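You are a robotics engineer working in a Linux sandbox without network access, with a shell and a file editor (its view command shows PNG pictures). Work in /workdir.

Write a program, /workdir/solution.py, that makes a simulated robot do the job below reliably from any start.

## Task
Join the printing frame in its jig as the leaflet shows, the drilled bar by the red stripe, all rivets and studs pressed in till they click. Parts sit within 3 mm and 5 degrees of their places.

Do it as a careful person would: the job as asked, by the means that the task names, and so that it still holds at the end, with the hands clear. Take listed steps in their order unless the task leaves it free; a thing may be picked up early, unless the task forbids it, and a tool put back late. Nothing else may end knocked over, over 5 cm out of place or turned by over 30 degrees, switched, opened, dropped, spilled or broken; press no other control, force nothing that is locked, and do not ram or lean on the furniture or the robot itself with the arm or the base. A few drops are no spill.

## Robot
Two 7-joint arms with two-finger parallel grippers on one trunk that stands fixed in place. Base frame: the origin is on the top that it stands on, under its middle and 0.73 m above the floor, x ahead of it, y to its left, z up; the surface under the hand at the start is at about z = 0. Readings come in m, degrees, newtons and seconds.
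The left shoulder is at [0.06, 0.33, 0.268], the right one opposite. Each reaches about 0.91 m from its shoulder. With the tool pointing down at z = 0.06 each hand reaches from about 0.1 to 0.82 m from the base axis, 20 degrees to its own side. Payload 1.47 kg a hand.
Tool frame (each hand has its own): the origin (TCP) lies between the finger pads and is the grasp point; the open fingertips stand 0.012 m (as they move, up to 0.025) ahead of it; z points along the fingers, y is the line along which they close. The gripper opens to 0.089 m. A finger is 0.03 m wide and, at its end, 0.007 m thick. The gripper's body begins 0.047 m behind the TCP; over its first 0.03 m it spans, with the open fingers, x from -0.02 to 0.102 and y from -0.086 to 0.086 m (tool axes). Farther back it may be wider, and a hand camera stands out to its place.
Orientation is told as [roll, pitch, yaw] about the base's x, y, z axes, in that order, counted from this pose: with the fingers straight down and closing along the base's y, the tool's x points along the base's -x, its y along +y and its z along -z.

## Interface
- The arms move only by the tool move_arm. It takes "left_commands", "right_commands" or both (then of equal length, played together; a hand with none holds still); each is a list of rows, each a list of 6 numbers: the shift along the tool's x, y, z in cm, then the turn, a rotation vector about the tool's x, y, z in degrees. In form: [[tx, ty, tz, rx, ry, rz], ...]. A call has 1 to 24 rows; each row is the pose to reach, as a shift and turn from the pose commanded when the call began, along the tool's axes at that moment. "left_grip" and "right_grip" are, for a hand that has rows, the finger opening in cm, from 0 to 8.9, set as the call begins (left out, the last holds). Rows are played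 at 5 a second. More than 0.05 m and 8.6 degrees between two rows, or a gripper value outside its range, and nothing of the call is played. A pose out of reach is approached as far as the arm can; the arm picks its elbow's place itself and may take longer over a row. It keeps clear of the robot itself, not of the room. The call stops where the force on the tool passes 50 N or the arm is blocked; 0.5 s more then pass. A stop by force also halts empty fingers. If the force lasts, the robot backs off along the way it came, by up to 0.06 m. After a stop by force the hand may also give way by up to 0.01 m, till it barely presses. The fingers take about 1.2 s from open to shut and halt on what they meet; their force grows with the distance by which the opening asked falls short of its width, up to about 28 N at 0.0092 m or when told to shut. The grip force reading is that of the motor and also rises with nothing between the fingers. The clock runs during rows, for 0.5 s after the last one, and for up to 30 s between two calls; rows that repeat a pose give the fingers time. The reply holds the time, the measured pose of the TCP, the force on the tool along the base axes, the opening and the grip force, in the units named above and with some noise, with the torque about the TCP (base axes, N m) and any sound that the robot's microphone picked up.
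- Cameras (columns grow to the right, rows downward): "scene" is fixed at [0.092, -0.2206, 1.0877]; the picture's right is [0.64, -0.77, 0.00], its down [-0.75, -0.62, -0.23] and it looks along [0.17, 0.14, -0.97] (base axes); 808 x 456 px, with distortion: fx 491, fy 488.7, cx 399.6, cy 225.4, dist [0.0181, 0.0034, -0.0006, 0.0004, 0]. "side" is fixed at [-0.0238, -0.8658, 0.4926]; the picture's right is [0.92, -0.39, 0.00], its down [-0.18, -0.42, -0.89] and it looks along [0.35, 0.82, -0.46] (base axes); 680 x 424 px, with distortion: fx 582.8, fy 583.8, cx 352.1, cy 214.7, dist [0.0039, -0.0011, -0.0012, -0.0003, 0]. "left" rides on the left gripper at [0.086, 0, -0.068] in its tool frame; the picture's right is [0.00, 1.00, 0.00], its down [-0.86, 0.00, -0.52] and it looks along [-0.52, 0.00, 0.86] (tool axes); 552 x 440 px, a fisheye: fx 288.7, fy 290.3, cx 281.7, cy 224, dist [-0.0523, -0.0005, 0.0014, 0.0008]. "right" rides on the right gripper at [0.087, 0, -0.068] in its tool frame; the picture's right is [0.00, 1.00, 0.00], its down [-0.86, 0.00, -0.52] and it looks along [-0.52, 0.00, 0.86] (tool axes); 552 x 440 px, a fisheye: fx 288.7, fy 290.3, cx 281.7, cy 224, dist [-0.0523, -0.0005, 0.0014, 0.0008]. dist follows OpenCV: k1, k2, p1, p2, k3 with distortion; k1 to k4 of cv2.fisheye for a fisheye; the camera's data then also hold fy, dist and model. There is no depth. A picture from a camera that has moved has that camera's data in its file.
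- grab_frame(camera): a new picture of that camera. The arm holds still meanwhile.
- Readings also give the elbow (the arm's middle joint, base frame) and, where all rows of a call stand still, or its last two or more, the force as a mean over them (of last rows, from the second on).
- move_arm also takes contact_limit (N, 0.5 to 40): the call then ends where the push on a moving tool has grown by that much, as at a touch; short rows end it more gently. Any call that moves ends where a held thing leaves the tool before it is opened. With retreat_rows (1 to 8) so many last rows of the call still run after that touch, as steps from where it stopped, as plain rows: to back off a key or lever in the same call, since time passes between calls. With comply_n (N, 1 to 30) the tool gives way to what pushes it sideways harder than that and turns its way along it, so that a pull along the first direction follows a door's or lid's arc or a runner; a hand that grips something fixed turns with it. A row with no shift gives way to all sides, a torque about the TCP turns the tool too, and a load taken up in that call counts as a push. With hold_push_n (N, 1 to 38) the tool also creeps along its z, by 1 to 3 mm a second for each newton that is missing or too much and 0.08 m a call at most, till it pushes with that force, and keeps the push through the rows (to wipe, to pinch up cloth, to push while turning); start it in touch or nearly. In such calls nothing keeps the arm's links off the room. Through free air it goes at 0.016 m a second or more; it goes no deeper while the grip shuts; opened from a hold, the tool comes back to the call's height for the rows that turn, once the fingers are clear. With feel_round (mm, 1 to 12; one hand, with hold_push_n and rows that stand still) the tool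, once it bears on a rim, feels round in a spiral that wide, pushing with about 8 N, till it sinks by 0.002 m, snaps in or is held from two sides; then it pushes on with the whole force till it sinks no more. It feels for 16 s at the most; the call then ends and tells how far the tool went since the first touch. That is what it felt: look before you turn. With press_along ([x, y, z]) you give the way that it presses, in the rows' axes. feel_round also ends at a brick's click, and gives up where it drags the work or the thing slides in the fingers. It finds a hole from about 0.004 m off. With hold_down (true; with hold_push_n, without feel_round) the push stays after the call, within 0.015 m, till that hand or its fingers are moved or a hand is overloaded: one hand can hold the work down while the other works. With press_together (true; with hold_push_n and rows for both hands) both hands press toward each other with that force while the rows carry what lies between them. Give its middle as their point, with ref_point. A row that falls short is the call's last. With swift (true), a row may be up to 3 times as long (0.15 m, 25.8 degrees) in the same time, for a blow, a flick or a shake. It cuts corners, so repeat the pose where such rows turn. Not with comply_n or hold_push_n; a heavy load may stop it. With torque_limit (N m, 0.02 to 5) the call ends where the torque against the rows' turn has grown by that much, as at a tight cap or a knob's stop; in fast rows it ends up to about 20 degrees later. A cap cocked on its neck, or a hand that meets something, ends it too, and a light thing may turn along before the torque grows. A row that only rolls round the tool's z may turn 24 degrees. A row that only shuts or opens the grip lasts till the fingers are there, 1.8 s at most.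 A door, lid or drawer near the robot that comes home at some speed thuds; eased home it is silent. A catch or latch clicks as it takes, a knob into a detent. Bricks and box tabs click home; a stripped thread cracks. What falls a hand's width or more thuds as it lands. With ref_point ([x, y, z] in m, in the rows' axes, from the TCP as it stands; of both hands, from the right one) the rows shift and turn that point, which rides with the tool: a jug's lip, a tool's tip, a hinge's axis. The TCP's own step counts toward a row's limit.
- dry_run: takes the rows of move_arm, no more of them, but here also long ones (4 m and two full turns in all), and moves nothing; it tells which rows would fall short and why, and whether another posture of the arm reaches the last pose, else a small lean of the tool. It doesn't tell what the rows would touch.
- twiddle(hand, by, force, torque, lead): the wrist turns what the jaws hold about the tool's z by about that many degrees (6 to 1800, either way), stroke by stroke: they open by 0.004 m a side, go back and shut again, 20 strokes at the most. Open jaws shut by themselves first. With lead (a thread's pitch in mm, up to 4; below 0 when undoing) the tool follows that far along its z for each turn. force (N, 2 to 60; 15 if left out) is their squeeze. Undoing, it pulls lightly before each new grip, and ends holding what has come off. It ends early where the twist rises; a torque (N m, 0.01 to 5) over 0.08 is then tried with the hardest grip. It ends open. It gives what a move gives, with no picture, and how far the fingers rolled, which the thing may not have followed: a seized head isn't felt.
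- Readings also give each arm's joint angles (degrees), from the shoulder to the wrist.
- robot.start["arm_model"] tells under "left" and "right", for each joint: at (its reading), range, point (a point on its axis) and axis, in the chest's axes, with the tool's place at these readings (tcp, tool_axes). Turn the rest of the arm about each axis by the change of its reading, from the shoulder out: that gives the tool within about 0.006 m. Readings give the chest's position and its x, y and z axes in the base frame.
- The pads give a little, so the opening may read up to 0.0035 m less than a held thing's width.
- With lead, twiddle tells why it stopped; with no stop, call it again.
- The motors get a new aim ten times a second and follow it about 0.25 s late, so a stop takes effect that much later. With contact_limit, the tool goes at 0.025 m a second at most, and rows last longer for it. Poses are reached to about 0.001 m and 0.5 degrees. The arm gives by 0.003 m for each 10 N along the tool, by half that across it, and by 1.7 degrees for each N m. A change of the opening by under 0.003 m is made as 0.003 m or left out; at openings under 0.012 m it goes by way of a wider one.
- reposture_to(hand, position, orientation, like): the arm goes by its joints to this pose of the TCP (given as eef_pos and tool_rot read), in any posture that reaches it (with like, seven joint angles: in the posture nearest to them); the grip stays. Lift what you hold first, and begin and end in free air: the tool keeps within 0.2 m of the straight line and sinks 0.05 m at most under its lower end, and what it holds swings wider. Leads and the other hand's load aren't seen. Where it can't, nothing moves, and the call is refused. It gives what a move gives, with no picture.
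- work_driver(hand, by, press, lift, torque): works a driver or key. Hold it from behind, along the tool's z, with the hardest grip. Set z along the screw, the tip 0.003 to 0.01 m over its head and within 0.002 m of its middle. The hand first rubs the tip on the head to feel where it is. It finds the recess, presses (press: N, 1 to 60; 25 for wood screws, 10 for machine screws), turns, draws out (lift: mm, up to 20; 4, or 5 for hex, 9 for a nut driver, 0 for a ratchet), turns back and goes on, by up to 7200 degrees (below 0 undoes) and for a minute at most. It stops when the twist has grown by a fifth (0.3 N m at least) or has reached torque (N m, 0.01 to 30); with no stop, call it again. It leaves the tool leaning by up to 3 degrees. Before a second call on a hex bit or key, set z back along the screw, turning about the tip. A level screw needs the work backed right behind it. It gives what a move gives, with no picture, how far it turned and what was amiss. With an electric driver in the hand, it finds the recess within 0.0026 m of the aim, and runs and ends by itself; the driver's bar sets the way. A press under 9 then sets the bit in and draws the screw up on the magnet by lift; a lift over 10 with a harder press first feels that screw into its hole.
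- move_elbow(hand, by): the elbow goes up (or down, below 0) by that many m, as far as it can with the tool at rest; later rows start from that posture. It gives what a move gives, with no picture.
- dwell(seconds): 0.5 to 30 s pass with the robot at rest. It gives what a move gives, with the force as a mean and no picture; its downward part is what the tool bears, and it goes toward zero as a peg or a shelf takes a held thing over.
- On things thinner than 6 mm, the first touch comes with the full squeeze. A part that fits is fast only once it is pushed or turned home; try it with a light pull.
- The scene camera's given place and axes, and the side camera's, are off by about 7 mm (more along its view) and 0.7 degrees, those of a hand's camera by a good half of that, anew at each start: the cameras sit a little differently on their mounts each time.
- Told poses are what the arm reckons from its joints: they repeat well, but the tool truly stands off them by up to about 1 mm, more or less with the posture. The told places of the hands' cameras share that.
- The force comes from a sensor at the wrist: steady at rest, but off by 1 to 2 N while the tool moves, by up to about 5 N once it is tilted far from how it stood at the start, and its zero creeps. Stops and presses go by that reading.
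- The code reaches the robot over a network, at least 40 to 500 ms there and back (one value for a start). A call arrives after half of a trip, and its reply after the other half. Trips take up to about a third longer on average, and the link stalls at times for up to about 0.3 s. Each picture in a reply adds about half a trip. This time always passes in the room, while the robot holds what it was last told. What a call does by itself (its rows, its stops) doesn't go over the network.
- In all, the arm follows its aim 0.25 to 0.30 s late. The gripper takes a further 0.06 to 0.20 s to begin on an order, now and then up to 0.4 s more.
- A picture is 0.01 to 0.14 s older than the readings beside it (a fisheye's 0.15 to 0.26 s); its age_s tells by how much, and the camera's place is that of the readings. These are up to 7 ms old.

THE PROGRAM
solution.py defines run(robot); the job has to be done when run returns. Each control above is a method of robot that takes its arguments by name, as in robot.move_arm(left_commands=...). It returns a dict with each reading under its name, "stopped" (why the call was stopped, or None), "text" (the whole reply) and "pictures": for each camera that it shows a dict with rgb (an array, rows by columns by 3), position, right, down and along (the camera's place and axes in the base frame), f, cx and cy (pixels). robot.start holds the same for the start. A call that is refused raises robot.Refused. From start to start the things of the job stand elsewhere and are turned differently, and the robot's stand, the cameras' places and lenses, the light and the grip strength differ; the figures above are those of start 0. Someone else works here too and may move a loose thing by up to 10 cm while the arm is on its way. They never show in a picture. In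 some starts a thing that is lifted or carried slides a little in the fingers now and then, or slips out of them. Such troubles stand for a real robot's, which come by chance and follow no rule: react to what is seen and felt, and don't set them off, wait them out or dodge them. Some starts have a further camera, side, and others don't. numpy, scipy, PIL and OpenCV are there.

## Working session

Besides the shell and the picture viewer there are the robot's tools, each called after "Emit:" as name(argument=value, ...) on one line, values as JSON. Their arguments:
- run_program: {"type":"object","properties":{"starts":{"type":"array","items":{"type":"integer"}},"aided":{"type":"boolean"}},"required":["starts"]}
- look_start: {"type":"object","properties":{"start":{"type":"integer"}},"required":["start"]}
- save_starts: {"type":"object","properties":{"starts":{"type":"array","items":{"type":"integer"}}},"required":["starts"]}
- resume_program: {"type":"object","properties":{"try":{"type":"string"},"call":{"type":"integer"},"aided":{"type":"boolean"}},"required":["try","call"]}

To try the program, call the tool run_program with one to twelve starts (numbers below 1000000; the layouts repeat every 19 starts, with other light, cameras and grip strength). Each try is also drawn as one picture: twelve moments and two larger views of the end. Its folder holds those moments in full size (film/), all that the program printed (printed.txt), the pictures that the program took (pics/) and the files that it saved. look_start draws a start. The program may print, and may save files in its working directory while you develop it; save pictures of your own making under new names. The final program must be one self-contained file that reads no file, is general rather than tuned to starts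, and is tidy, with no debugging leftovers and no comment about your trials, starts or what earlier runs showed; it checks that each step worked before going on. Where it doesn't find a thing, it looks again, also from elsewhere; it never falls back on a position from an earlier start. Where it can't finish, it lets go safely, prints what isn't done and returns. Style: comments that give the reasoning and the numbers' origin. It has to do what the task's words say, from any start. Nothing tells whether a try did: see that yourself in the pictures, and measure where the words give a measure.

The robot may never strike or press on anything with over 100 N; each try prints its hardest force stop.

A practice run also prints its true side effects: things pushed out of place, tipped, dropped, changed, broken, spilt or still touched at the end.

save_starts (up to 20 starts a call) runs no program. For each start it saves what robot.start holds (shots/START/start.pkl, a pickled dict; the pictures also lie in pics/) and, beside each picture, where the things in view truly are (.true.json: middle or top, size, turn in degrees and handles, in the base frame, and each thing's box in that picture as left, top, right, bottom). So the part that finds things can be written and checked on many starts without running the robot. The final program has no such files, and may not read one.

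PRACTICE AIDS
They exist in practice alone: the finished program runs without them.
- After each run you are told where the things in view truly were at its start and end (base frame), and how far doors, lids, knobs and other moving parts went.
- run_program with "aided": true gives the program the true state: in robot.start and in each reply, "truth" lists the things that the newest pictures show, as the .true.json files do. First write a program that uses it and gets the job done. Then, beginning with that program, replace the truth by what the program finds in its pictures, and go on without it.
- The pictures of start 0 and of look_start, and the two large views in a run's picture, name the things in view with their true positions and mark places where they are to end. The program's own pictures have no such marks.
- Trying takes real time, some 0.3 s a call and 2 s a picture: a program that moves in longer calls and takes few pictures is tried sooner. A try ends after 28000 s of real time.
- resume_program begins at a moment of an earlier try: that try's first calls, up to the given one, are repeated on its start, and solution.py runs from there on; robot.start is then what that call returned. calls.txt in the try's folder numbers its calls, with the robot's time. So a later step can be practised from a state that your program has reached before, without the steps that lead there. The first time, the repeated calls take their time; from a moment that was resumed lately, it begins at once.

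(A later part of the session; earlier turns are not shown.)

```bash
cd /workdir && cat src/a_geom.py src/b_shapes.py src/bb_parts.py src/f_scene.py
```

```text
import collections
import contextlib
import functools
import itertools
import re

import cv2
import numpy as np
from scipy.spatial import ConvexHull
from scipy.spatial.transform import Rotation

MM = 0.001
X, Y, Z = np.eye(3)
DOWN = np.diag([-1.0, 1.0, -1.0])  # tool axes at roll = pitch = yaw = 0


# ---------------------------------------------------------------------------
# Poses: 4 x 4 matrices in the base frame, in metres and degrees
# ---------------------------------------------------------------------------

def unit(v):
    return v / np.linalg.norm(v, axis=-1, keepdims=True)


def rot(axis, degrees):
    return Rotation.from_rotvec(unit(np.asarray(axis, float)) * np.radians(degrees)).as_matrix()


def pose(position=(0, 0, 0), axes=np.eye(3)):
    T = np.eye(4)
    T[:3, :3], T[:3, 3] = axes, position
    return T


def inv(T):
    return pose(-T[:3, :3].T @ T[:3, 3], T[:3, :3].T)


def apply(T, points):
    return np.asarray(points, float) @ T[:3, :3].T + T[:3, 3]


def nudge(twist):
    """The pose for a shift (m) and a rotation vector (rad)."""
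    return pose(twist[:3], Rotation.from_rotvec(twist[3:]).as_matrix())


def shifted(T, by):
    return pose(T[:3, 3] + by, T[:3, :3])


def between(A, B, share):
    turn = Rotation.from_matrix(A[:3, :3].T @ B[:3, :3]).as_rotvec()
    return pose(A[:3, 3] + share * (B[:3, 3] - A[:3, 3]),
                A[:3, :3] @ Rotation.from_rotvec(share * turn).as_matrix())


def apart(A, B):
    """Distance and angle between two poses."""
    return (np.linalg.norm(A[:3, 3] - B[:3, 3]),
            np.degrees(Rotation.from_matrix(A[:3, :3].T @ B[:3, :3]).magnitude()))


def angle(a, b):
    return np.degrees(np.arccos(np.clip(unit(a) @ unit(b), -1, 1)))


def axes_from(z, y):
    """Right-handed axes with this z, and with y as near to the given one as may be."""
    z = unit(np.asarray(z, float))
    x = unit(np.cross(y, z))
    return np.column_stack([x, np.cross(z, x), z])


def upright(x, y, z, yaw):
    return pose((x, y, z), rot(Z, yaw))


def looking_down(position, yaw, pitch=0.0):
    return pose(position, rot(Z, yaw) @ rot(Y, pitch) @ DOWN)


# ---------------------------------------------------------------------------
# Shapes: every thing is a few convex solids
# ---------------------------------------------------------------------------

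class Solid:
    """A convex body of one material. A marking (hole, stripe) takes up no room."""

    def __init__(self, corners_mm, material, marking=False):
        self.corners, self.material, self.marking = np.array(corners_mm, float) * MM, material, marking
        hull = ConvexHull(self.corners)
        _, first, face = np.unique(np.round(hull.equations, 6) + 0.0, axis=0,
                                   return_index=True, return_inverse=True)
        self.planes, face = hull.equations[first], face.ravel()
        # An edge: its two corners and the two faces that meet in it.
        self.edges = np.array([(*np.delete(triangle, k), face[i], face[other])
                               for i, triangle in enumerate(hull.simplices)
                               for k, other in enumerate(hull.neighbors[i]) if face[i] < face[other]])
        self.middle = self.corners.mean(0)
        self.radius = np.linalg.norm(self.corners - self.middle, axis=1).max()

    def entry(self, origin, rays):
        """How far each ray runs till it enters the solid; infinite where it misses."""
        result = np.full(len(rays), np.inf)
        offset = self.middle - origin
        near = offset @ offset - (rays @ offset) ** 2 < self.radius ** 2
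        if near.any():
            slope = rays[near] @ self.planes[:, :3].T
            t = -(self.planes[:, :3] @ origin + self.planes[:, 3]) / np.where(slope == 0, 1e-12, slope)
            enter, leave = np.where(slope < 0, t, 0).max(1), np.where(slope >= 0, t, np.inf).min(1)
            result[near] = np.where(enter < leave, enter, np.inf)
        return result

    def gap(self, points):
        """Distance from the solid, negative inside; beside its edges somewhat too small."""
        return (points @ self.planes[:, :3].T + self.planes[:, 3]).max(-1)


def box(xs, ys, zs, material, marking=False):
    return Solid(list(itertools.product(xs, ys, zs)), material, marking)


def turned(profile, material, at=(0, 0), marking=False):
    """A body of revolution about z from (z, radius) pairs."""
    around = np.radians(np.arange(0, 360, 15))
    return Solid([(at[0] + r * np.cos(a), at[1] + r * np.sin(a), z) for z, r in profile for a in around],
                 material, marking)


class Thing:
    """A shape at a pose."""

    def __init__(self, kind, solids, T):
        self.kind, self.solids, self.T = kind, solids, T

    @property
    def position(self):
        return self.T[:3, 3]

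    def at(self, T):
        return Thing(self.kind, self.solids, T)

    def corners(self):
        return apply(self.T, np.vstack([solid.corners for solid in self.solids if not solid.marking]))

    def gap(self, points):
        local = apply(inv(self.T), points)
        return np.min([solid.gap(local) for solid in self.solids if not solid.marking], axis=0)


def fingertip(opening):
    """How far the fingertips stand ahead of the TCP: they swing on links 55 mm long."""
    return np.sqrt(0.055 ** 2 - (opening / 2 - 0.009) ** 2) - 0.0299


def finger_shape(opening):
    """Pad, blade and rib of the fingers' ends, in the tool's frame, as the hand's camera shows them."""
    half, tip = opening / 2 / MM, fingertip(opening) / MM
    return [box((-wide, wide), (side * (half + inner), side * (half + outer)), (tip - 40, tip - short), "black")
            for wide, inner, outer, short in ((13.9, 0.1, 2, 2), (16.4, 2, 7, 3.2), (8.4, 7, 13.9, 12.3))
            for side in (-1, 1)]


def gripper_shape(opening, with_camera=True):
    """The gripper in the tool's frame, from the manual's figures and the pictures of it."""
    half, tip = opening / 2 / MM, fingertip(opening) / MM
    solids = [Solid([(x, y, -47) for x in (-20, 20) for y in (-50, 50)]
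                    + [(x, y, -77) for x in (-22, 22) for y in (-56, 56)]
                    + [(x, y, -150) for x in (-39, 39) for y in (-45, 45)], "gripper")]
    for side in (-1, 1):
        solids.append(box((-15, 15), (side * half, side * (half + 7)), (tip - 40, tip), "gripper"))
        solids.append(Solid([(x, side * (half + y), tip - z) for x in (-8, 8)
                             for y, z in ((7, 12), (14, 12), (7, 40), (14, 40))], "gripper"))
        solids.append(Solid([(x, side * (half + y), tip - z) for x in (-16, 16)
                             for y, z in ((0, 40), (17, 39), (34, 56), (36, 66))]
                            + [(x, side * y, -70) for x in (-16, 16) for y in (10, 60)], "gripper"))
    if with_camera:
        solids.append(box((68, 110), (-18, 18), (-98, -50), "gripper"))
        solids.append(Solid([(x, y, z) for y in (-8, 8)
                             for x, z in ((30, -150), (30, -125), (80, -80), (100, -95))], "gripper"))
    return solids


# Sizes in mm, measured in calibrated pictures and by touch.
# The jig: its x runs along the long bars, and the red stripe lies toward +y. Eight yellow stops
# with a lead-in stand 1.3 mm clear of the frame, which is 260 x 210 mm.
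PLATE = 12
TIMBER = 9  # the board on which the bars are laid out


def jig_shape():
    solids = [box((-149.7, 149.7), (-124.8, 124.8), (0, PLATE), "plate"),
              box((-70.2, 70.2), (111, 121.3), (PLATE, PLATE + 0.3), "red", True)]
    section = [(1.3, PLATE), (10.9, PLATE), (10.9, 30), (3.7, 30), (1.3, 26.3)]
    for i, j in itertools.product((-1, 1), repeat=2):
        solids.append(Solid([(i * x, j * (105 + y), z) for x in (93.5, 128.9) for y, z in section], "yellow"))
        solids.append(Solid([(i * (130 + x), j * y, z) for y in (68.6, 103.8) for x, z in section], "yellow"))
    return solids


def hole(x, y, z, radius=4):
    return turned([(z - 0.05, radius), (z + 0.05, radius)], "hole", (x, y), True)


def bar_shape(half, tongue_side, bore, drilled=()):
    """A bar as it lies in the frame: 26 mm wide, 24 mm high, with a half lap at each end."""
    solids = [box((26.6 - half, half - 26.6), (-13, 13), (-12, 12), "wood")]
    for end in (-1, 1):
        faces = (tongue_side * 0.1, tongue_side * 12)
        solids.append(box((end * (half - 26.6), end * half), (-13, 13), faces, "wood"))
        solids += [hole(end * (half - 13), 0, z, bore / 2) for z in faces]
    return solids + [hole(x, 0, z) for x in drilled for z in (-12, 12)]


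def pin_shape(material, head, length):
    """A rivet or stud: its origin lies under the head, and its shank points along -z."""
    return [turned(head, material), turned([(0, 3.8), (2.3 - length, 3.8), (-length, 2.45)], material)]


def pin_size(pin):
    """The width of a pin's head and the length of its shank."""
    return 2 * pin.solids[0].corners[:, 0].max(), -pin.solids[1].corners[:, 2].min()


def half_length(bar):
    return np.abs(bar.solids[1].corners[:, 0]).max()


JIG = jig_shape()
BARS = {"drilled bar": bar_shape(130, -1, 8, (-50, 50)),
        "plain bar": bar_shape(130, -1, 8),
        "short bar": bar_shape(105, 1, 9)}
BOARD_HOLES = [(x, y, 33) for x in (-30, 30) for y in (-65, 0, 65)]
RIVET_BOARD = [box((-70, 70), (-110, 110), (0, 9), "timber"), box((-50, 50), (-90, 90), (9, 33), "wood"),
               *(hole(*at) for at in BOARD_HOLES)]
PINS = {"rivet": pin_shape("black", [(0, 7.85), (8.7, 7.85), (9.7, 7.25)], 21),
        "stud": pin_shape("red", [(0, 9.9), (11.3, 9.9), (19.6, 5.9)], 14)}
HEAD_MIDDLE = 5 * MM
# The leaflet stands like an easel; its origin is the middle of its foot, and it leans toward +y.
LEAFLET = [Solid([(x, y, z) for x in (-210, 210) for y, z in ((0, 0), (138, 265), (192, 0))], "paper")]


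# ---------------------------------------------------------------------------
# What is where
# ---------------------------------------------------------------------------

def seat(x, y, z, yaw=0):
    return upright(x * MM, y * MM, z * MM, yaw)


# The leaflet's steps in their order: the kind of part, and its place in the jig's frame.
STEPS = {
    "drilled long bar": ("drilled bar", seat(0, 92, 24)),
    "plain long bar": ("plain bar", seat(0, -92, 24)),
    "first short bar": ("short bar", seat(117, 0, 24, 90)),
    "second short bar": ("short bar", seat(-117, 0, 24, 90)),
    "first rivet": ("rivet", seat(117, 92, 36)),
    "second rivet": ("rivet", seat(-117, -92, 36)),
    "third rivet": ("rivet", seat(-117, 92, 36)),
    "fourth rivet": ("rivet", seat(117, -92, 36)),
    "first stud": ("stud", seat(50, 92, 36)),
    "second stud": ("stud", seat(-50, 92, 36))}
LONG_BARS = list(STEPS)[:2]

# The bars are laid out on the left and the pins on the right; what isn't there is sought all over.
LAID_OUT = {"bars": (0.32, 0.28), "pins": (0.33, -0.34)}
ELSEWHERE = list(itertools.product((0.24, 0.44), (-0.45, -0.15, 0.13, 0.4)))

# Till the leaflet has been seen, the arms keep out of all the room that it could take up.
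BACK_OF_TABLE = Thing("leaflet", [Solid([(x, y, z) for x, z in ((450, 0), (590, 270), (740, 270), (740, 0))
                                         for y in (-380, 300)], "paper")], np.eye(4))


class Scene:
    """The things that have been found, in the base frame."""

    def __init__(self):
        self.jig = self.board = None
        self.leaflet = BACK_OF_TABLE
        self.loose = []  # parts that lie about
        self.built = {}  # parts in the jig, by their step

    def things(self, but=None):
        everything = [self.jig, self.board, self.leaflet, *self.built.values(), *self.loose]
        return [thing for thing in everything if thing is not None and thing is not but]

    def place(self, name):
        return self.jig.T @ STEPS[name][1]

    def pierced(self, name):
        """The steps of the bars that the pin of this step goes through."""
        shank = self.place(name)[:3, 3] - np.outer([6 * MM, 18 * MM], Z)
        return [other for other, bar in self.built.items() if bar.kind in BARS and min(bar.gap(shank)) < 0]

    def move_jig(self, jig):
        self.built = {name: part.at(jig.T @ inv(self.jig.T) @ part.T) for name, part in self.built.items()}
        self.jig = jig

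    def missing(self, kind):
        """How many parts of this kind are still needed and haven't been found."""
        needed = sum(STEPS[name][0] == kind for name in STEPS if name not in self.built)
        return needed - sum(part.kind == kind for part in self.loose)

    def forget(self, kinds, spot, radius):
        """Strikes the loose parts of these kinds round a spot off the list, and returns them."""
        gone = [part for part in self.loose if part.kind in kinds and np.abs(part.position - spot)[:2].max() < radius]
        self.loose = [part for part in self.loose if part not in gone]
        return gone
```

```bash
cd /workdir && cat src/c_kin.py src/ff_grips.py
```

```text
# ---------------------------------------------------------------------------
# The arms: kinematics and the room that they take up
# ---------------------------------------------------------------------------

# Links as robot.start["arm_model"] gives them with all joints at zero. The joints then turn
# about z, y, z, y, z, y, z; the left arm counts the turns about z the other way.
UPPER_ARM = np.array([0.0525, 0, 0.293])
FOREARM = np.array([-0.0775, 0, 0.3425])
WRIST_TO_TCP = np.array([-0.076, 0, 0.2468])
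FLANGE_TO_TOOL = np.diag([-1.0, -1.0, 1.0])

# Balls that cover the right arm's links, as the fixed cameras show them: (joint whose frame
# carries the ball, x, y, z, radius). The left arm is its mirror image.
LINK_BALLS = np.array(
    [(1, 0, y, 0, 0.07) for y in (-0.05, 0.05)]
    + [(2, 0, 0, z, 0.065) for z in (0.1, 0.17, 0.24)]
    + [(3, 0, y, 0, 0.064) for y in (-0.07, -0.03, 0.02)]
    + [(3, -0.06, -0.04, 0.05, 0.065), (3, -0.0775, 0, 0.1, 0.06), (3, -0.0775, 0, 0.16, 0.055)]
    + [(4, 0, -0.045, -0.13, 0.04), (4, 0, -0.085, -0.07, 0.04), (4, 0, -0.085, 0, 0.045)]
    + [(4, 0, y, 0, 0.048) for y in (-0.04, 0.01)]
    + [(5, -0.076, 0, z, 0.048) for z in (-0.035, 0.01, 0.06)]
    + [(6, 0, 0, 0.11, 0.043)])


def turns(axis, radians):
    """A stack of rotations about y (axis 1) or z (axis 2)."""
    i, j = (2, 0) if axis == 1 else (0, 1)
    R = np.zeros(np.shape(radians) + (3, 3))
    R[..., axis, axis] = 1
    R[..., i, i] = R[..., j, j] = np.cos(radians)
    R[..., j, i] = np.sin(radians)
    R[..., i, j] = -np.sin(radians)
    return R


class Linkage:
    """One arm's joints. Postures are rows of seven angles in degrees, as the robot reads them."""

    def __init__(self, start, hand):
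        model = start["arm_model"][hand]
        self.shoulder = np.array(model["point"][0]) + start["chest position"]
        self.limits = np.array(model["range"])
        self.sign = np.array([-1, 1, -1, 1, -1, 1, -1]) if hand == "left" else np.ones(7)

    def frames(self, q):
        """Origin and axes of each joint's frame, for a stack of postures."""
        q = np.radians(np.atleast_2d(q) * self.sign)
        R, axes = np.eye(3), []
        for i in range(7):
            R = R @ turns(2 - i % 2, q[:, i])
            axes.append(R)
        shoulder = np.tile(self.shoulder, (len(q), 1))
        elbow = shoulder + axes[2] @ UPPER_ARM
        wrist = elbow + axes[3] @ FOREARM
        origins = [shoulder] * 3 + [elbow, wrist, wrist, wrist + axes[5][:, :, 0] * WRIST_TO_TCP[0]]
        return np.stack(origins, 1), np.stack(axes, 1)

    def tools(self, q):
        origins, axes = self.frames(q)
        T = np.tile(np.eye(4), (len(origins), 1, 1))
        T[:, :3, 3] = origins[:, 5] + axes[:, 5] @ WRIST_TO_TCP
        T[:, :3, :3] = axes[:, 6] @ FLANGE_TO_TOOL
        return T

    def balls(self, q):
        origins, axes = self.frames(q)
        k = LINK_BALLS[:, 0].astype(int)
        mirrored = LINK_BALLS[:, 1:4] * [1, self.sign[0], 1]
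        return origins[:, k] + np.einsum("nkij,kj->nki", axes[:, k], mirrored)

    def slack(self, q):
        """Degrees left to the nearest joint limit."""
        return np.minimum(q - self.limits[:, 0], self.limits[:, 1] - q).min(-1)

    def postures(self, T):
        """Postures that reach the tool pose T: the last joint is swept and the others follow."""
        q7 = np.radians(np.arange(-174, 175, 1.5))
        R6 = T[:3, :3] @ FLANGE_TO_TOOL @ turns(2, -q7)
        reach = T[:3, 3] - R6 @ WRIST_TO_TCP - self.shoulder
        a, b = np.linalg.norm(UPPER_ARM), np.linalg.norm(FOREARM)
        bend = ((reach ** 2).sum(1) - a * a - b * b) / (2 * a * b)
        q4 = np.arccos(np.clip(bend, -1, 1)) + np.radians(angle(UPPER_ARM, FOREARM))
        R4 = turns(1, q4)
        # The elbow swings round the line from shoulder to wrist till the axes of the fifth
        # and the sixth joint are square to each other.
        line, local_line = unit(reach), unit(UPPER_ARM + R4 @ FOREARM)
        local_across = np.cross(Y, local_line)
        along, across = (R4[:, :, 2] * local_line).sum(1), (R4[:, :, 2] * local_across).sum(1)
        slant = (R6[:, :, 1] * line).sum(1)
        side = R6[:, :, 1] - slant[:, None] * line
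        swing = -along * slant / (across * np.linalg.norm(side, axis=1) + 1e-12)
        possible = (np.abs(bend) < 0.97) & (np.abs(swing) <= 1)
        local = np.stack([local_line, local_across, np.cross(local_line, local_across)], 1)
        found = []
        for way in (1, -1):
            sine = way * np.sqrt(np.clip(1 - swing ** 2, 0, 1))
            n = swing[:, None] * unit(side) + sine[:, None] * np.cross(line, unit(side))
            R3 = np.stack([line, n, np.cross(line, n)], 2) @ local
            rest = np.swapaxes(R3 @ R4, 1, 2) @ R6
            q5, q6 = np.arctan2(-rest[:, 0, 1], rest[:, 1, 1]), np.arctan2(-rest[:, 2, 0], rest[:, 2, 2])
            for lean in (1, -1):
                q1 = np.arctan2(lean * R3[:, 1, 2], lean * R3[:, 0, 2])
                q2 = lean * np.arccos(np.clip(R3[:, 2, 2], -1, 1))
                q3 = np.arctan2(lean * R3[:, 2, 1], -lean * R3[:, 2, 0])
                found.append(np.column_stack([q1, q2, q3, q4, q5, q6, q7])[possible])
        q = np.degrees(np.vstack(found)) * self.sign
        return q[self.slack(q) > 0]

    def follow(self, q, T):
        """The posture at T that the least joint motion leads to from q, as in a row of move_arm."""
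        q = np.array(q, float)
        for _ in range(30):
            origins, axes = (part[0] for part in self.frames(q))
            tcp = origins[5] + axes[5] @ WRIST_TO_TCP
            turn = Rotation.from_matrix(T[:3, :3] @ (axes[6] @ FLANGE_TO_TOOL).T).as_rotvec()
            error = np.r_[T[:3, 3] - tcp, 0.3 * turn]
            if np.linalg.norm(error) < 0.1 * MM:
                return q
            spin = np.array([axes[i][:, 2 - i % 2] for i in range(7)])
            J = np.vstack([np.cross(spin, tcp - origins).T, 0.3 * spin.T])
            step = J.T @ np.linalg.solve(J @ J.T + 1e-4 * np.eye(6), error)
            q += np.degrees(step * min(1, 0.15 / np.abs(step).max())) * self.sign
        return None


# ---------------------------------------------------------------------------
# Ways to take a part, and to lay it down again
# ---------------------------------------------------------------------------

# The tool's pose, the opening before and after the fingers shut, and the part in the tool's frame.
Grip = collections.namedtuple("Grip", "T opening width load")

# Places between the pads: across the finger, and back from its tip.
PAD_PLACES = np.array([(x, 0, -depth) for x in np.arange(-13.5, 13.6, 1.5) for depth in np.arange(1.5, 13, 0.75)]) * MM
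LEAST_FREE = 9 * MM  # of a held pin's shank must stand clear of the fingers, to go into its hole


def bar_grips(bar):
    """Ways to take a bar from above by two faces, as (cost, grip)."""
    along = bar.T[:3, 0]
    up = unit(Z - (Z @ along) * along)
    # A bar that leans on something rolls square as the fingers shut.
    roll = max((0, 90, 180, 270), key=lambda roll: bar.T[:3, :3] @ rot(X, roll) @ Z @ up)
    level = pose(bar.position, np.column_stack([along, np.cross(up, along), up]) @ rot(X, -roll))
    width = 24 * MM if roll % 180 else 26 * MM
    # The camera sees 95 mm along the bar on its own side, so the grip is that near to an end.
    # The fingers cover the upper 16 mm; of a bar that has to be rolled over, only 10 mm.
    usual, rise = (0, 3 * MM) if roll else (half_length(bar) - 92 * MM, -4 * MM)
    for end, offset, pitch in itertools.product((1, -1), {usual, 0, -0.035, 0.055}, (0, 12, -12, 24, -24)):
        R = axes_from(-up, np.cross(-up, end * along)) @ rot(Y, pitch)
        tip = bar.position + end * offset * along
        tip[2] = max(tip[2] + rise, (TIMBER + 3) * MM) + 15 * MM * abs(R[2, 0])
        T = pose(tip - fingertip(width) * R[:, 2], R)
        for opening, cost in ((0.044, 0), (0.035, 0.7)):
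            yield cost + abs(pitch) / 12 + 1.5 * (offset != usual), Grip(T, opening, width, bar.at(inv(T) @ level))


def free_shank(shank, head, width, length):
    """How far a pin's tip stands out from the fingers, with its head's middle at a point of the tool's frame."""
    corners = np.array([(x, 0, fingertip(width) - z) for x in (-15 * MM, 15 * MM) for z in (0, 0.04)])
    return length + HEAD_MIDDLE + head @ shank - (corners @ shank).max()


def across_head(shank, slants):
    """Tool axes that shut across a pin, as (cost, axes). A slant is the angle from fingers to shank."""
    if abs(shank[2]) > 0.9:
        closings = [(0, unit(np.cross(shank, rot(Z, yaw) @ X))) for yaw in range(0, 360, 30)]
    else:
        closings = [(abs(roll) / 12, side * rot(shank, roll) @ unit(np.cross(shank, Z)))
                    for side in (1, -1) for roll in (0, 20, -20)]
    for (cost, closing), slant in itertools.product(closings, slants):
        R = axes_from(rot(closing, slant) @ shank, closing)
        if R[2, 2] < -0.45:
            yield cost, R


def pin_holds(pin, to_insert):
    """Tool axes for a pin, as (cost, axes, width, the points that should lie between the pads)."""
    shank, (width, length) = -pin.T[:3, 2], pin_size(pin)
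    head = apply(pin.T, np.outer(HEAD_MIDDLE + np.linspace(-4, 4, 9) * MM, Z))  # it touches along a line
    if to_insert:
        for cost, R in across_head(shank, (0, 20, -20) if shank[2] < -0.9 else range(-66, 67, 11)):
            yield cost + (shank[2] < -0.9) * angle(R[:, 2], shank) / 25, R, width, head
        return
    # Only to lay it down elsewhere; a shank that points up is turned far by a slanting tool.
    for cost, R in across_head(shank, range(-180, 180, 15)):
        yield cost + abs(angle(R[:, 2], shank) - 80) / 30, R, width, head
    # By a wall there is no room for a finger beside the head. The fingers then shut along the wall,
    # on the pin's two ends; a pin that lies very askew turns between them till they have its head.
    ways = [*itertools.product(range(-78, 79, 6), [0]), *itertools.product((0, 8, -8), (0.5, 1))]
    for skew, share in ways if abs(shank[2]) < 0.75 else ():
        closing = unit(rot(Z, skew) @ (shank * [1, 1, share]))
        if angle(closing, shank) < 18 or abs(shank[2]) < 0.45:
            reach = pin.corners() @ closing
            ends = apply(pin.T, np.outer([HEAD_MIDDLE, -length * np.cos(np.radians(skew))], Z))
            ends += ((reach.max() + reach.min()) / 2 - ends.mean(0) @ closing) * closing
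            for side in (1, -1):
                R = axes_from(closing[2] * closing - Z, side * closing)
                yield 1 + angle(closing, shank) / 20, R, np.ptp(reach), ends


def pin_grips(pin, things, to_insert):
    """Ways to take a pin, as (cost, grip); with `to_insert` only those that leave its shank free."""
    near = [thing for thing in things if thing.gap(pin.position) < 0.06]
    for cost, R, width, points in pin_holds(pin, to_insert):
        middle, places = points.mean(0), PAD_PLACES + fingertip(width) * Z
        on_pad = places[:, None] + (points - middle) @ R
        margin = np.minimum(15 * MM - np.abs(on_pad[..., 0]), fingertip(width) - on_pad[..., 2])
        hold = step(margin, 0.5 * MM, 4 * MM).mean(1)
        costs = np.where(hold > 0.57, 5 * (1 - hold) + np.abs(places[:, 0]) / 0.05, np.inf)
        if to_insert:
            free = free_shank(-pin.T[:3, 2] @ R, places, *pin_size(pin))
            costs += np.where(free > LEAST_FREE, np.maximum(14 * MM - free, 0) / (3 * MM), np.inf)
        usable = np.flatnonzero(np.isfinite(costs))
        for play, extra in ((11 * MM, 0), (6 * MM, 1)) if len(usable) else ():
            swept = np.vstack([hand_shape(width + play).fingers, hand_shape(width).fingers])
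            fingers = middle + (swept - places[usable, None]) @ R.T
            room = np.minimum(fingers[..., 2].min(1), room_around(fingers, 0, near, 4 * MM))
            total = np.where(room > 1.1 * MM, costs[usable] + np.maximum(2 * MM - room, 0) / MM, np.inf)
            if np.isfinite(total.min()):
                T = pose(middle - R @ places[usable[total.argmin()]], R)
                yield cost + extra + total.min(), Grip(T, width + play, width, pin.at(inv(T) @ pin.T))


def bar_rests(load, jig):
    """Tool poses that put a held bar on the jig's plate or the timber board, as (cost, floor, pose).

    The hand can roll by 55 degrees there. That is 12 degrees past the bar's balance, so a bar that
    lay on its side or its back settles a quarter turn nearer to upright.
    """
    spots = [(np.hypot(x, y) / 60, jig.T @ seat(x, y, PLATE, yaw))
             for x, y, yaw in itertools.product((0, 15, -15), (0, 25, -25, 47, -47), (0, 180))]
    spots += [(0.5 + abs(y) / 100, pose((*LAID_OUT["bars"], 0)) @ seat(0, 0, TIMBER, yaw) @ seat(0, y, 0))
              for y, yaw in itertools.product((0, 30, -30, 60, -60), (0, 90, 180, 270))]
    for (cost, spot), roll in itertools.product(spots, (0, 35, -35, 125, -125)):
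        T = spot @ pose(axes=rot(X, roll)) @ inv(load.T)
        if T[2, 2] < -0.5 and (roll == 0 or abs(T[2, 1]) > 0.8):
            yield cost, spot[2, 3], T


def pin_rests(load, near, things):
    """Tool poses that put a held pin on a free spot of the table, as (cost, floor, pose)."""
    # A pin rolls in a circle of 75 mm at most, and the table's edge may be as near as y = -0.6.
    spots = grid(((0.22, 0.56), (-0.51, 0.48)), 0.005, 0.03).reshape(-1, 3)
    room = room_around(spots[:, None], 0, [FIXTURES, *things], 0.09)
    on_timber = np.linalg.norm(spots[:, :2] - LAID_OUT["bars"], axis=1) < 0.24
    costs = (0.09 - room) / 0.02 + np.linalg.norm(spots - near, axis=1) / 0.15 + 5 * on_timber
    costs += step(spots[:, 1], -0.45, -0.51)
    # A pin that lies on the table has its shank 12 degrees down; it topples into that from near by.
    for k, yaw, rise in itertools.product(np.argsort(costs)[:12:4], range(0, 360, 60), (-12, 0, 20, 35, -35, -55)):
        R = axes_from(rot(Z, yaw) @ rot(Y, -rise) @ X, -Z) @ axes_from(-load.T[:3, 2], Z - 0.02 * X).T
        if R[2, 2] < -0.5:
            yield costs[k] + abs(rise + 12) / 15, 0, pose(spots[k] - R @ load.position, R)


def pin_drags(pin, things):
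    """Ways to draw a pin clear with the shut fingertips on its top, as (cost, tool pose, shift)."""
    corners, axis = pin.corners(), apply(pin.T, np.outer([HEAD_MIDDLE, -pin_size(pin)[1]], Z))
    spots = grid([(at - 0.08, at + 0.08) for at in pin.position[:2]], corners[:, 2].min() + 4 * MM).reshape(-1, 3)
    walls = spots[room_around(spots[:, None], 0, [FIXTURES, *things]) < 0]

    def gain(way):
        passing = axis[:, None] + np.outer((0.2, 0.5, 1), way)
        room = np.linalg.norm((passing[:, :, None] - walls)[..., :2], axis=3).min(2, initial=0.04)
        return room.sum() - 0.1 * np.linalg.norm((pin.position + way)[:2] - LAID_OUT["pins"])

    way = max((0.03 * rot(Z, yaw) @ X for yaw in range(0, 360, 15)), key=gain)
    top = corners[corners[:, 2].argmax()] + fingertip(0) * Z
    # A pin that rolls falls behind, so as much of the fingertips as may be should trail it.
    for yaw, x, y in itertools.product(range(0, 360, 15), (-10, -5, 0, 5, 10), (-3.5, 0, 3.5)):
        T = looking_down(top, yaw) @ pose((x * MM, y * MM, 0))
        if hand_room(shifted(T, way), hand_shape(0), things) > 1 * MM:
            yield (T[:3, 3] - top) @ unit(way) / (8 * MM) - abs(T[:3, 0] @ unit(way)) + 2, T, way
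```

```bash
cd /workdir && cat src/d_vision.py
```

```text
# ---------------------------------------------------------------------------
# Pictures
# ---------------------------------------------------------------------------

def step(value, low, high):
    return np.clip((value - low) / (high - low), 0, 1)


def likeness(colour, material):
    """0 to 1: how much a colour looks like the material. The table's grey is (1, 1, 1)."""
    r, g, b = np.moveaxis(colour, -1, 0)
    light = (r + g + b) / 3
    green, blue = (g + 0.01) / (r + 0.01), (b + 0.01) / (r + 0.01)
    if material == "yellow":
        return step(blue, 0.62, 0.36) * step(green, 0.66, 0.76)
    if material == "red":
        return step(green, 0.68, 0.46)
    if material == "plate":
        return step(blue, 1.06, 1.17)
    if material == "black":
        # Dark and colourless; in deep shade it takes on the tint of what is near.
        grey = np.maximum(step(blue, 0.74, 0.95), 0.6 * step(light, 0.16, 0.08))
        return step(light, 0.72, 0.45) * grey * (1 - step(blue, 1.12, 1.22) * step(light, 0.3, 0.5))
    if material == "hole":
        return step(light, 0.62, 0.32)
    timber = step(blue, 0.9, 0.76) * step(green, 0.5, 0.62)
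    return timber * step(light, 0.3, 0.95) * step(blue, 0.3, 0.42) if material == "wood" else timber


def table_grey(rgb):
    """The table's colour in a wide picture, where it is the commonest nearly grey one."""
    pixels = rgb.reshape(-1, 3)[::5].astype(float)
    light = pixels.mean(1)
    tint = pixels / np.maximum(light, 1)[:, None]
    lit = (light > 90) & (light < 200)
    grey = np.median(tint[lit & (np.abs(tint - 1).max(1) < 0.16)], axis=0)
    for _ in range(4):
        alike = lit & (np.abs(tint - grey).max(1) < 0.04)
        grey = np.median(tint[alike], axis=0)
    return grey * np.median(light[alike])


class Camera:
    """What is learnt about a hand's camera: its colour cast and how it really sits on its mount."""

    def __init__(self, rgb):
        self.grey = table_grey(rgb).astype(np.float32)
        self.mount = np.eye(4)


class View:
    """A picture of a hand's fisheye camera, with the tool's pose and opening at that time."""

    def __init__(self, camera, picture, tool, opening):
        self.camera, self.tool, self.opening = camera, tool, opening
        axes = np.column_stack([picture["right"], picture["down"], picture["along"]])
        self.told = pose(picture["position"], Rotation.from_matrix(axes).as_matrix())
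        self.slip = np.eye(4)  # the arm's own error in this posture, where it has been found
        self.focal = np.array([picture["f"], picture["fy"]])
        self.centre = np.array([picture["cx"], picture["cy"]])
        self.lens = np.r_[picture["dist"][::-1], 1]
        rgb = np.asarray(picture["rgb"], np.float32)
        self.colour = cv2.GaussianBlur(rgb, (0, 0), 0.8) / camera.grey
        self.held = []  # what the fingers held
        self.maps, self.masked_for = {}, None

    @property
    def T(self):
        return self.told @ self.camera.mount @ self.slip

    def project(self, points):
        local = apply(inv(self.T), points)
        radius = np.hypot(local[..., 0], local[..., 1]) + 1e-12
        off_axis = np.arctan2(radius, local[..., 2])
        scale = off_axis * np.polyval(self.lens, off_axis ** 2) / radius
        return self.centre + self.focal * local[..., :2] * scale[..., None]

    def rays(self, pixels):
        flat = (np.asarray(pixels, float) - self.centre) / self.focal
        radius = np.linalg.norm(flat, axis=-1) + 1e-12
        off_axis = radius
        for _ in range(6):
            off_axis = radius / np.polyval(self.lens, np.minimum(off_axis, 1.5) ** 2)
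        local = np.concatenate([flat * (np.sin(off_axis) / radius)[..., None], np.cos(off_axis)[..., None]], -1)
        return local @ self.T[:3, :3].T

    def sample(self, image, pixels):
        """The image at these pixels, interpolated."""
        count = pixels[..., 0].size
        grid = np.zeros((count // 1024 + 1, 1024, 2), np.float32)
        grid.reshape(-1, 2)[:count] = pixels.reshape(-1, 2)
        values = cv2.remap(image, grid, None, cv2.INTER_LINEAR)
        return values.reshape((-1,) + image.shape[2:])[:count].reshape(pixels.shape[:-1] + image.shape[2:])

    def map(self, material):
        if material not in self.maps:
            self.maps[material] = likeness(self.colour, material).astype(np.float32)
        return self.maps[material]

    def clear(self):
        """1 where the picture shows the room, 0 on the gripper and outside the lens's circle."""
        if self.masked_for is not self.camera.mount:
            self.masked_for = self.camera.mount
            height, width = self.colour.shape[:2]
            pixels = np.mgrid[:width:2, :height:2].T + 0.5
            gripper = Thing("gripper", gripper_shape(self.opening, with_camera=False), self.tool)
            free = np.isinf(self.cast(pixels.reshape(-1, 2), [gripper])[0]).reshape(pixels.shape[:2])
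            free &= np.linalg.norm(pixels - self.centre, axis=2) < 280
            mask = cv2.resize(free.astype(np.uint8), (width, height), interpolation=cv2.INTER_NEAREST)
            mask[[0, -1]] = mask[:, [0, -1]] = 0
            self.maps["clear"] = cv2.erode(mask, np.ones((5, 5), np.uint8)).astype(np.float32)
        return self.maps["clear"]

    def sees(self, points):
        return self.sample(self.clear(), self.project(points)) > 0.5

    def cast(self, pixels, things):
        """Distance and material of what the models put at each pixel."""
        rays = self.rays(pixels)
        depth, material = np.full(len(rays), np.inf), np.full(len(rays), "", object)
        for thing in things:
            origin, local = apply(inv(thing.T), self.T[:3, 3]), rays @ thing.T[:3, :3]
            for solid in thing.solids:
                t = solid.entry(origin, local)
                material[t < depth] = solid.material
                depth = np.minimum(depth, t)
        return depth, material


# ---------------------------------------------------------------------------
# Fitting shapes to pictures by their edges
# ---------------------------------------------------------------------------

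class Outline:
    """Points on the edges of a thing that a view should show, and where it does show them."""

    SPACING = 3.0  # pixels

    def __init__(self, view, thing, others=(), masked=True):
        self.view, self.thing = view, thing
        eye = apply(inv(thing.T), view.T[:3, 3])
        parts = [self.points_of(k, solid, eye) for k, solid in enumerate(thing.solids)]
        self.local, along, inward, self.crease, self.lit, self.solid, self.edge = map(np.concatenate, zip(*parts))
        world = apply(thing.T, self.local)
        self.pixel = view.project(world)
        tangent = unit(view.project(apply(thing.T, self.local + 1e-4 * along)) - self.pixel + 1e-12)
        self.normal = tangent[:, ::-1] * [1, -1]
        inner = view.project(apply(thing.T, self.local + 1e-4 * inward)) - self.pixel
        self.normal *= np.where((inner * self.normal).sum(1) > 0, -1, 1)[:, None]
        self.material = np.array([solid.material for solid in thing.solids], object)[self.solid]
        seam = np.zeros(len(world), bool)
        for k, solid in enumerate(thing.solids):
            seam |= (self.solid != k) & (self.material == solid.material) & (solid.gap(self.local) < 0.05 * MM)
        self.keep(~seam & (view.sees(world) | (not masked)))
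        # An edge counts where nothing hides it and another material lies beyond it.
        things = [thing, *others, *view.held]
        distance = np.linalg.norm(apply(thing.T, self.local) - view.T[:3, 3], axis=1)
        front, _ = view.cast(self.pixel, things)
        _, inside = view.cast(self.pixel - 1.5 * self.normal, things)
        behind, outside = view.cast(self.pixel + 1.5 * self.normal, things)
        open_beyond = (outside != self.material) & (behind > distance - 4 * MM)
        # The dim sides of wood can't be told from a wooden board behind them.
        lost = (self.material == "wood") & ~self.lit & (view.sample(view.map("timber"), self.pixel + 4 * self.normal) > 0.5)
        self.keep((front > distance - 1.5 * MM) & (inside == self.material) & (self.crease | open_beyond) & ~lost)

    def points_of(self, number, solid, eye):
        facing = solid.planes[:, :3] @ eye + solid.planes[:, 3] > 0
        first, second = facing[solid.edges[:, 2]], facing[solid.edges[:, 3]]
        # Wood has too little contrast in its outline alone. Its upper faces are lit best, so the
        # sharp edges between those and the sides show as well.
        normals = solid.planes[solid.edges[:, 2:], :3]
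        rise = normals @ self.thing.T[2, :3]
        lit = ((rise > 0.75) & np.column_stack([first, second])).any(1) & (solid.material == "wood")
        crease = first & second & lit
        chosen = np.flatnonzero((first != second) | crease)
        a, b = solid.corners[solid.edges[chosen, 0]], solid.corners[solid.edges[chosen, 1]]
        length = np.linalg.norm(np.subtract(*self.view.project(apply(self.thing.T, [a, b]))), axis=1)
        count = np.clip(np.round(length / self.SPACING), 1, 60).astype(int)
        index = np.repeat(np.arange(len(chosen)), count)
        share = (np.arange(len(index)) - np.repeat(np.cumsum(count) - count, count) + 0.5) / count[index]
        local = a[index] + share[:, None] * (b - a)[index]
        edge = chosen[index]
        lower_face = normals[edge, rise[edge].argmin(1)]
        inward = np.where(crease[edge, None], -lower_face, unit(solid.middle - local))
        return local, unit(b - a)[index], inward, crease[edge], lit[edge], np.full(len(edge), number), edge

    def keep(self, mask):
        for name in ("local", "crease", "lit", "solid", "edge", "pixel", "normal", "material"):
            setattr(self, name, getattr(self, name)[mask])

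    def measure(self, reach):
        """Searches `reach` pixels to both sides for the real edges: their offset and how sure it is."""
        steps = np.arange(-reach - 3, reach + 3.1, 0.5)
        tangent = self.normal[:, ::-1] * [1, -1]
        line = self.pixel[:, None] + steps[:, None] * self.normal[:, None]
        colour = np.mean([self.view.sample(self.view.colour, line + side * tangent[:, None])
                          for side in (-1, 0, 1)], axis=0)
        change = colour[:, 4:-8] - colour[:, 8:-4]  # inside minus outside, a pixel to each side
        slope = np.linalg.norm(change, axis=2)
        inside, outside = colour[:, 2:-10], colour[:, 10:-2]
        dimming = change.mean(2) / (colour[:, 6:-6].mean(2) + 0.15)
        strength = np.zeros_like(slope)
        for material in set(self.material):
            rows = self.material == material
            name = "timber" if material == "wood" else material
            strength[rows] = np.maximum(likeness(inside[rows], name) - likeness(outside[rows], name), 0)
        strength *= step(slope / (colour[:, 6:-6].mean(2) + 0.15), 0.03, 0.25)
        # Lit wood also ends where it gets darker, and black where it gets lighter or bluer.
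        shaded = self.lit[:, None] * step(dimming, 0.02, 0.25) * likeness(inside, "timber")
        bluer = 0.5 * (likeness(outside, "plate") - likeness(inside, "plate"))
        lighter = ((self.material == "black")[:, None] * likeness(inside, "black")
                   * np.maximum(step(-dimming, 0.1, 0.5), bluer))
        strength = np.max([strength, shaded, lighter], axis=0)
        # The edge lies where the colour changes fastest; of several, the nearer is likelier.
        peak = (slope[:, 1:-1] >= slope[:, :-2]) & (slope[:, 1:-1] > slope[:, 2:])
        places = steps[7:-7]
        best = (peak * np.sqrt(strength[:, 1:-1]) * np.exp(-(places / reach) ** 2)).argmax(1)
        rows = np.arange(len(best))
        before, here, after = (slope[rows, best + k] for k in range(3))
        self.offset = places[best] + np.clip(0.25 * (before - after) / (before - 2 * here + after - 1e-9), -0.25, 0.25)
        self.sure = peak[rows, best] * step(strength[rows, best + 1], 0.02, 0.4)
        self.found = self.pixel + self.offset[:, None] * self.normal
        return self

    def errors(self):
        """Offsets of the found edges as things stand now, and their change as a point moves."""
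        world = apply(self.thing.T, self.local)
        pixel = self.view.project(world)
        rate = np.column_stack([((self.view.project(world + 1e-5 * axis) - pixel) * self.normal).sum(1) / 1e-5
                                for axis in (X, Y, Z)])
        return ((self.found - pixel) * self.normal).sum(1), rate, world

    def weights(self, error, reach):
        return self.sure / (1 + (error / max(0.6, 0.25 * reach)) ** 2) ** 2

    def hits(self):
        return self.sure * np.exp(-(self.offset / 1.3) ** 2)


# How far a thing may be off along and about x, y and z (m, rad) when its fit begins.
HELD = 1e-6
FLAT = np.array([0.01, 0.01, HELD, HELD, HELD, 0.1])  # it can only have slid on what it lies on
FREE = np.array([0.01, 0.01, 0.01, 0.3, 0.3, 0.3])


def fit(thing, views, spread=FREE, reaches=(6, 4, 3, 3), others=(), axes=np.eye(3)):
    """The thing, moved along and about these axes till its edges match those in the views."""
    thing, total = thing.at(thing.T), np.zeros(6)
    for reach in reaches:
        outlines = [Outline(view, thing, others).measure(reach) for view in views]
        for _ in range(3):
            H, g = np.diag(1 / spread ** 2), -total / spread ** 2
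            for outline in outlines:
                error, rate, world = outline.errors()
                J = np.hstack([rate @ axes, np.cross(world - thing.position, rate) @ axes])
                weighted = J.T * outline.weights(error, reach)
                H, g = H + weighted @ J, g + weighted @ error
            change = np.linalg.solve(H, g)
            total += change
            frame = pose(thing.position, axes)
            thing.T = frame @ nudge(change) @ inv(frame) @ thing.T
    return thing


def support(thing, views, others=(), where=None):
    """The share of the thing's visible edge points at which the views do show an edge."""
    hits = []
    for view in views:
        outline = Outline(view, thing, others).measure(3)
        hits.append(outline.hits() if where is None else outline.hits()[where(outline)])
    hits = np.concatenate(hits)
    return hits.sum() / (len(hits) + 10)


def best_fit(guesses, views, spread, reaches, others, axes=np.eye(3), enough=0.7):
    """The best supported of the fits that begin at these guesses, and its support."""
    best, most = None, -1
    for guess in guesses:
        thing = fit(guess, views, spread, reaches, others, axes)
        share = support(thing, views, others)
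        if share > most + 0.03:
            best, most = thing, share
        if most > enough:
            break
    return best, most


def calibrate(camera, views, jig):
    """Finds how the camera sits on the hand, and the jig's pose, from pictures of the jig.

    The fingers, which are in every picture, tell where the camera is; the jig, seen from several
    sides, tells how it is turned. Each picture may be off by the arm's own error.
    """
    spread = np.r_[[3 * MM] * 2, 5 * MM, [0.006] * 3, 10 * FLAT, np.tile([0.5 * MM] * 3 + [0.002] * 3, len(views))]
    total = np.zeros(len(spread))
    for reach in (16, 12, 8, 6, 4, 3, 3):
        outlines = []
        for k, view in enumerate(views):
            fingers = Thing("fingers", finger_shape(view.opening), view.tool)
            tips = Outline(view, fingers, masked=False)
            tips.keep(tips.local[:, 2] > fingertip(view.opening) - 22 * MM)
            outlines += [(k, tips.measure(reach)), (k, Outline(view, jig).measure(reach))]
        for _ in range(3):
            H, g = np.diag(1 / spread ** 2), -total / spread ** 2
            for k, outline in outlines:
                view, on_jig = outline.view, outline.thing is jig
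                slip, view.slip = view.slip, view.slip if on_jig else np.eye(4)
                error, rate, world = outline.errors()
                turned_rate = rate @ view.T[:3, :3]
                J = np.zeros((len(error), len(spread)))
                J[:, :6] = -np.hstack([turned_rate, np.cross(apply(inv(view.T), world), turned_rate)])
                view.slip = slip
                if on_jig:
                    rate = rate @ jig.T[:3, :3]
                    J[:, 6:12] = np.hstack([rate, np.cross(outline.local, rate)])
                    J[:, 12 + 6 * k:18 + 6 * k] = J[:, :6]
                weighted = J.T * outline.weights(error, reach)
                H, g = H + weighted @ J, g + weighted @ error
            change = np.linalg.solve(H, g)
            total += change
            camera.mount = camera.mount @ nudge(change[:6])
            jig.T = jig.T @ nudge(change[6:12])
            for k, view in enumerate(views):
                view.slip = view.slip @ nudge(change[12 + 6 * k:18 + 6 * k])
```

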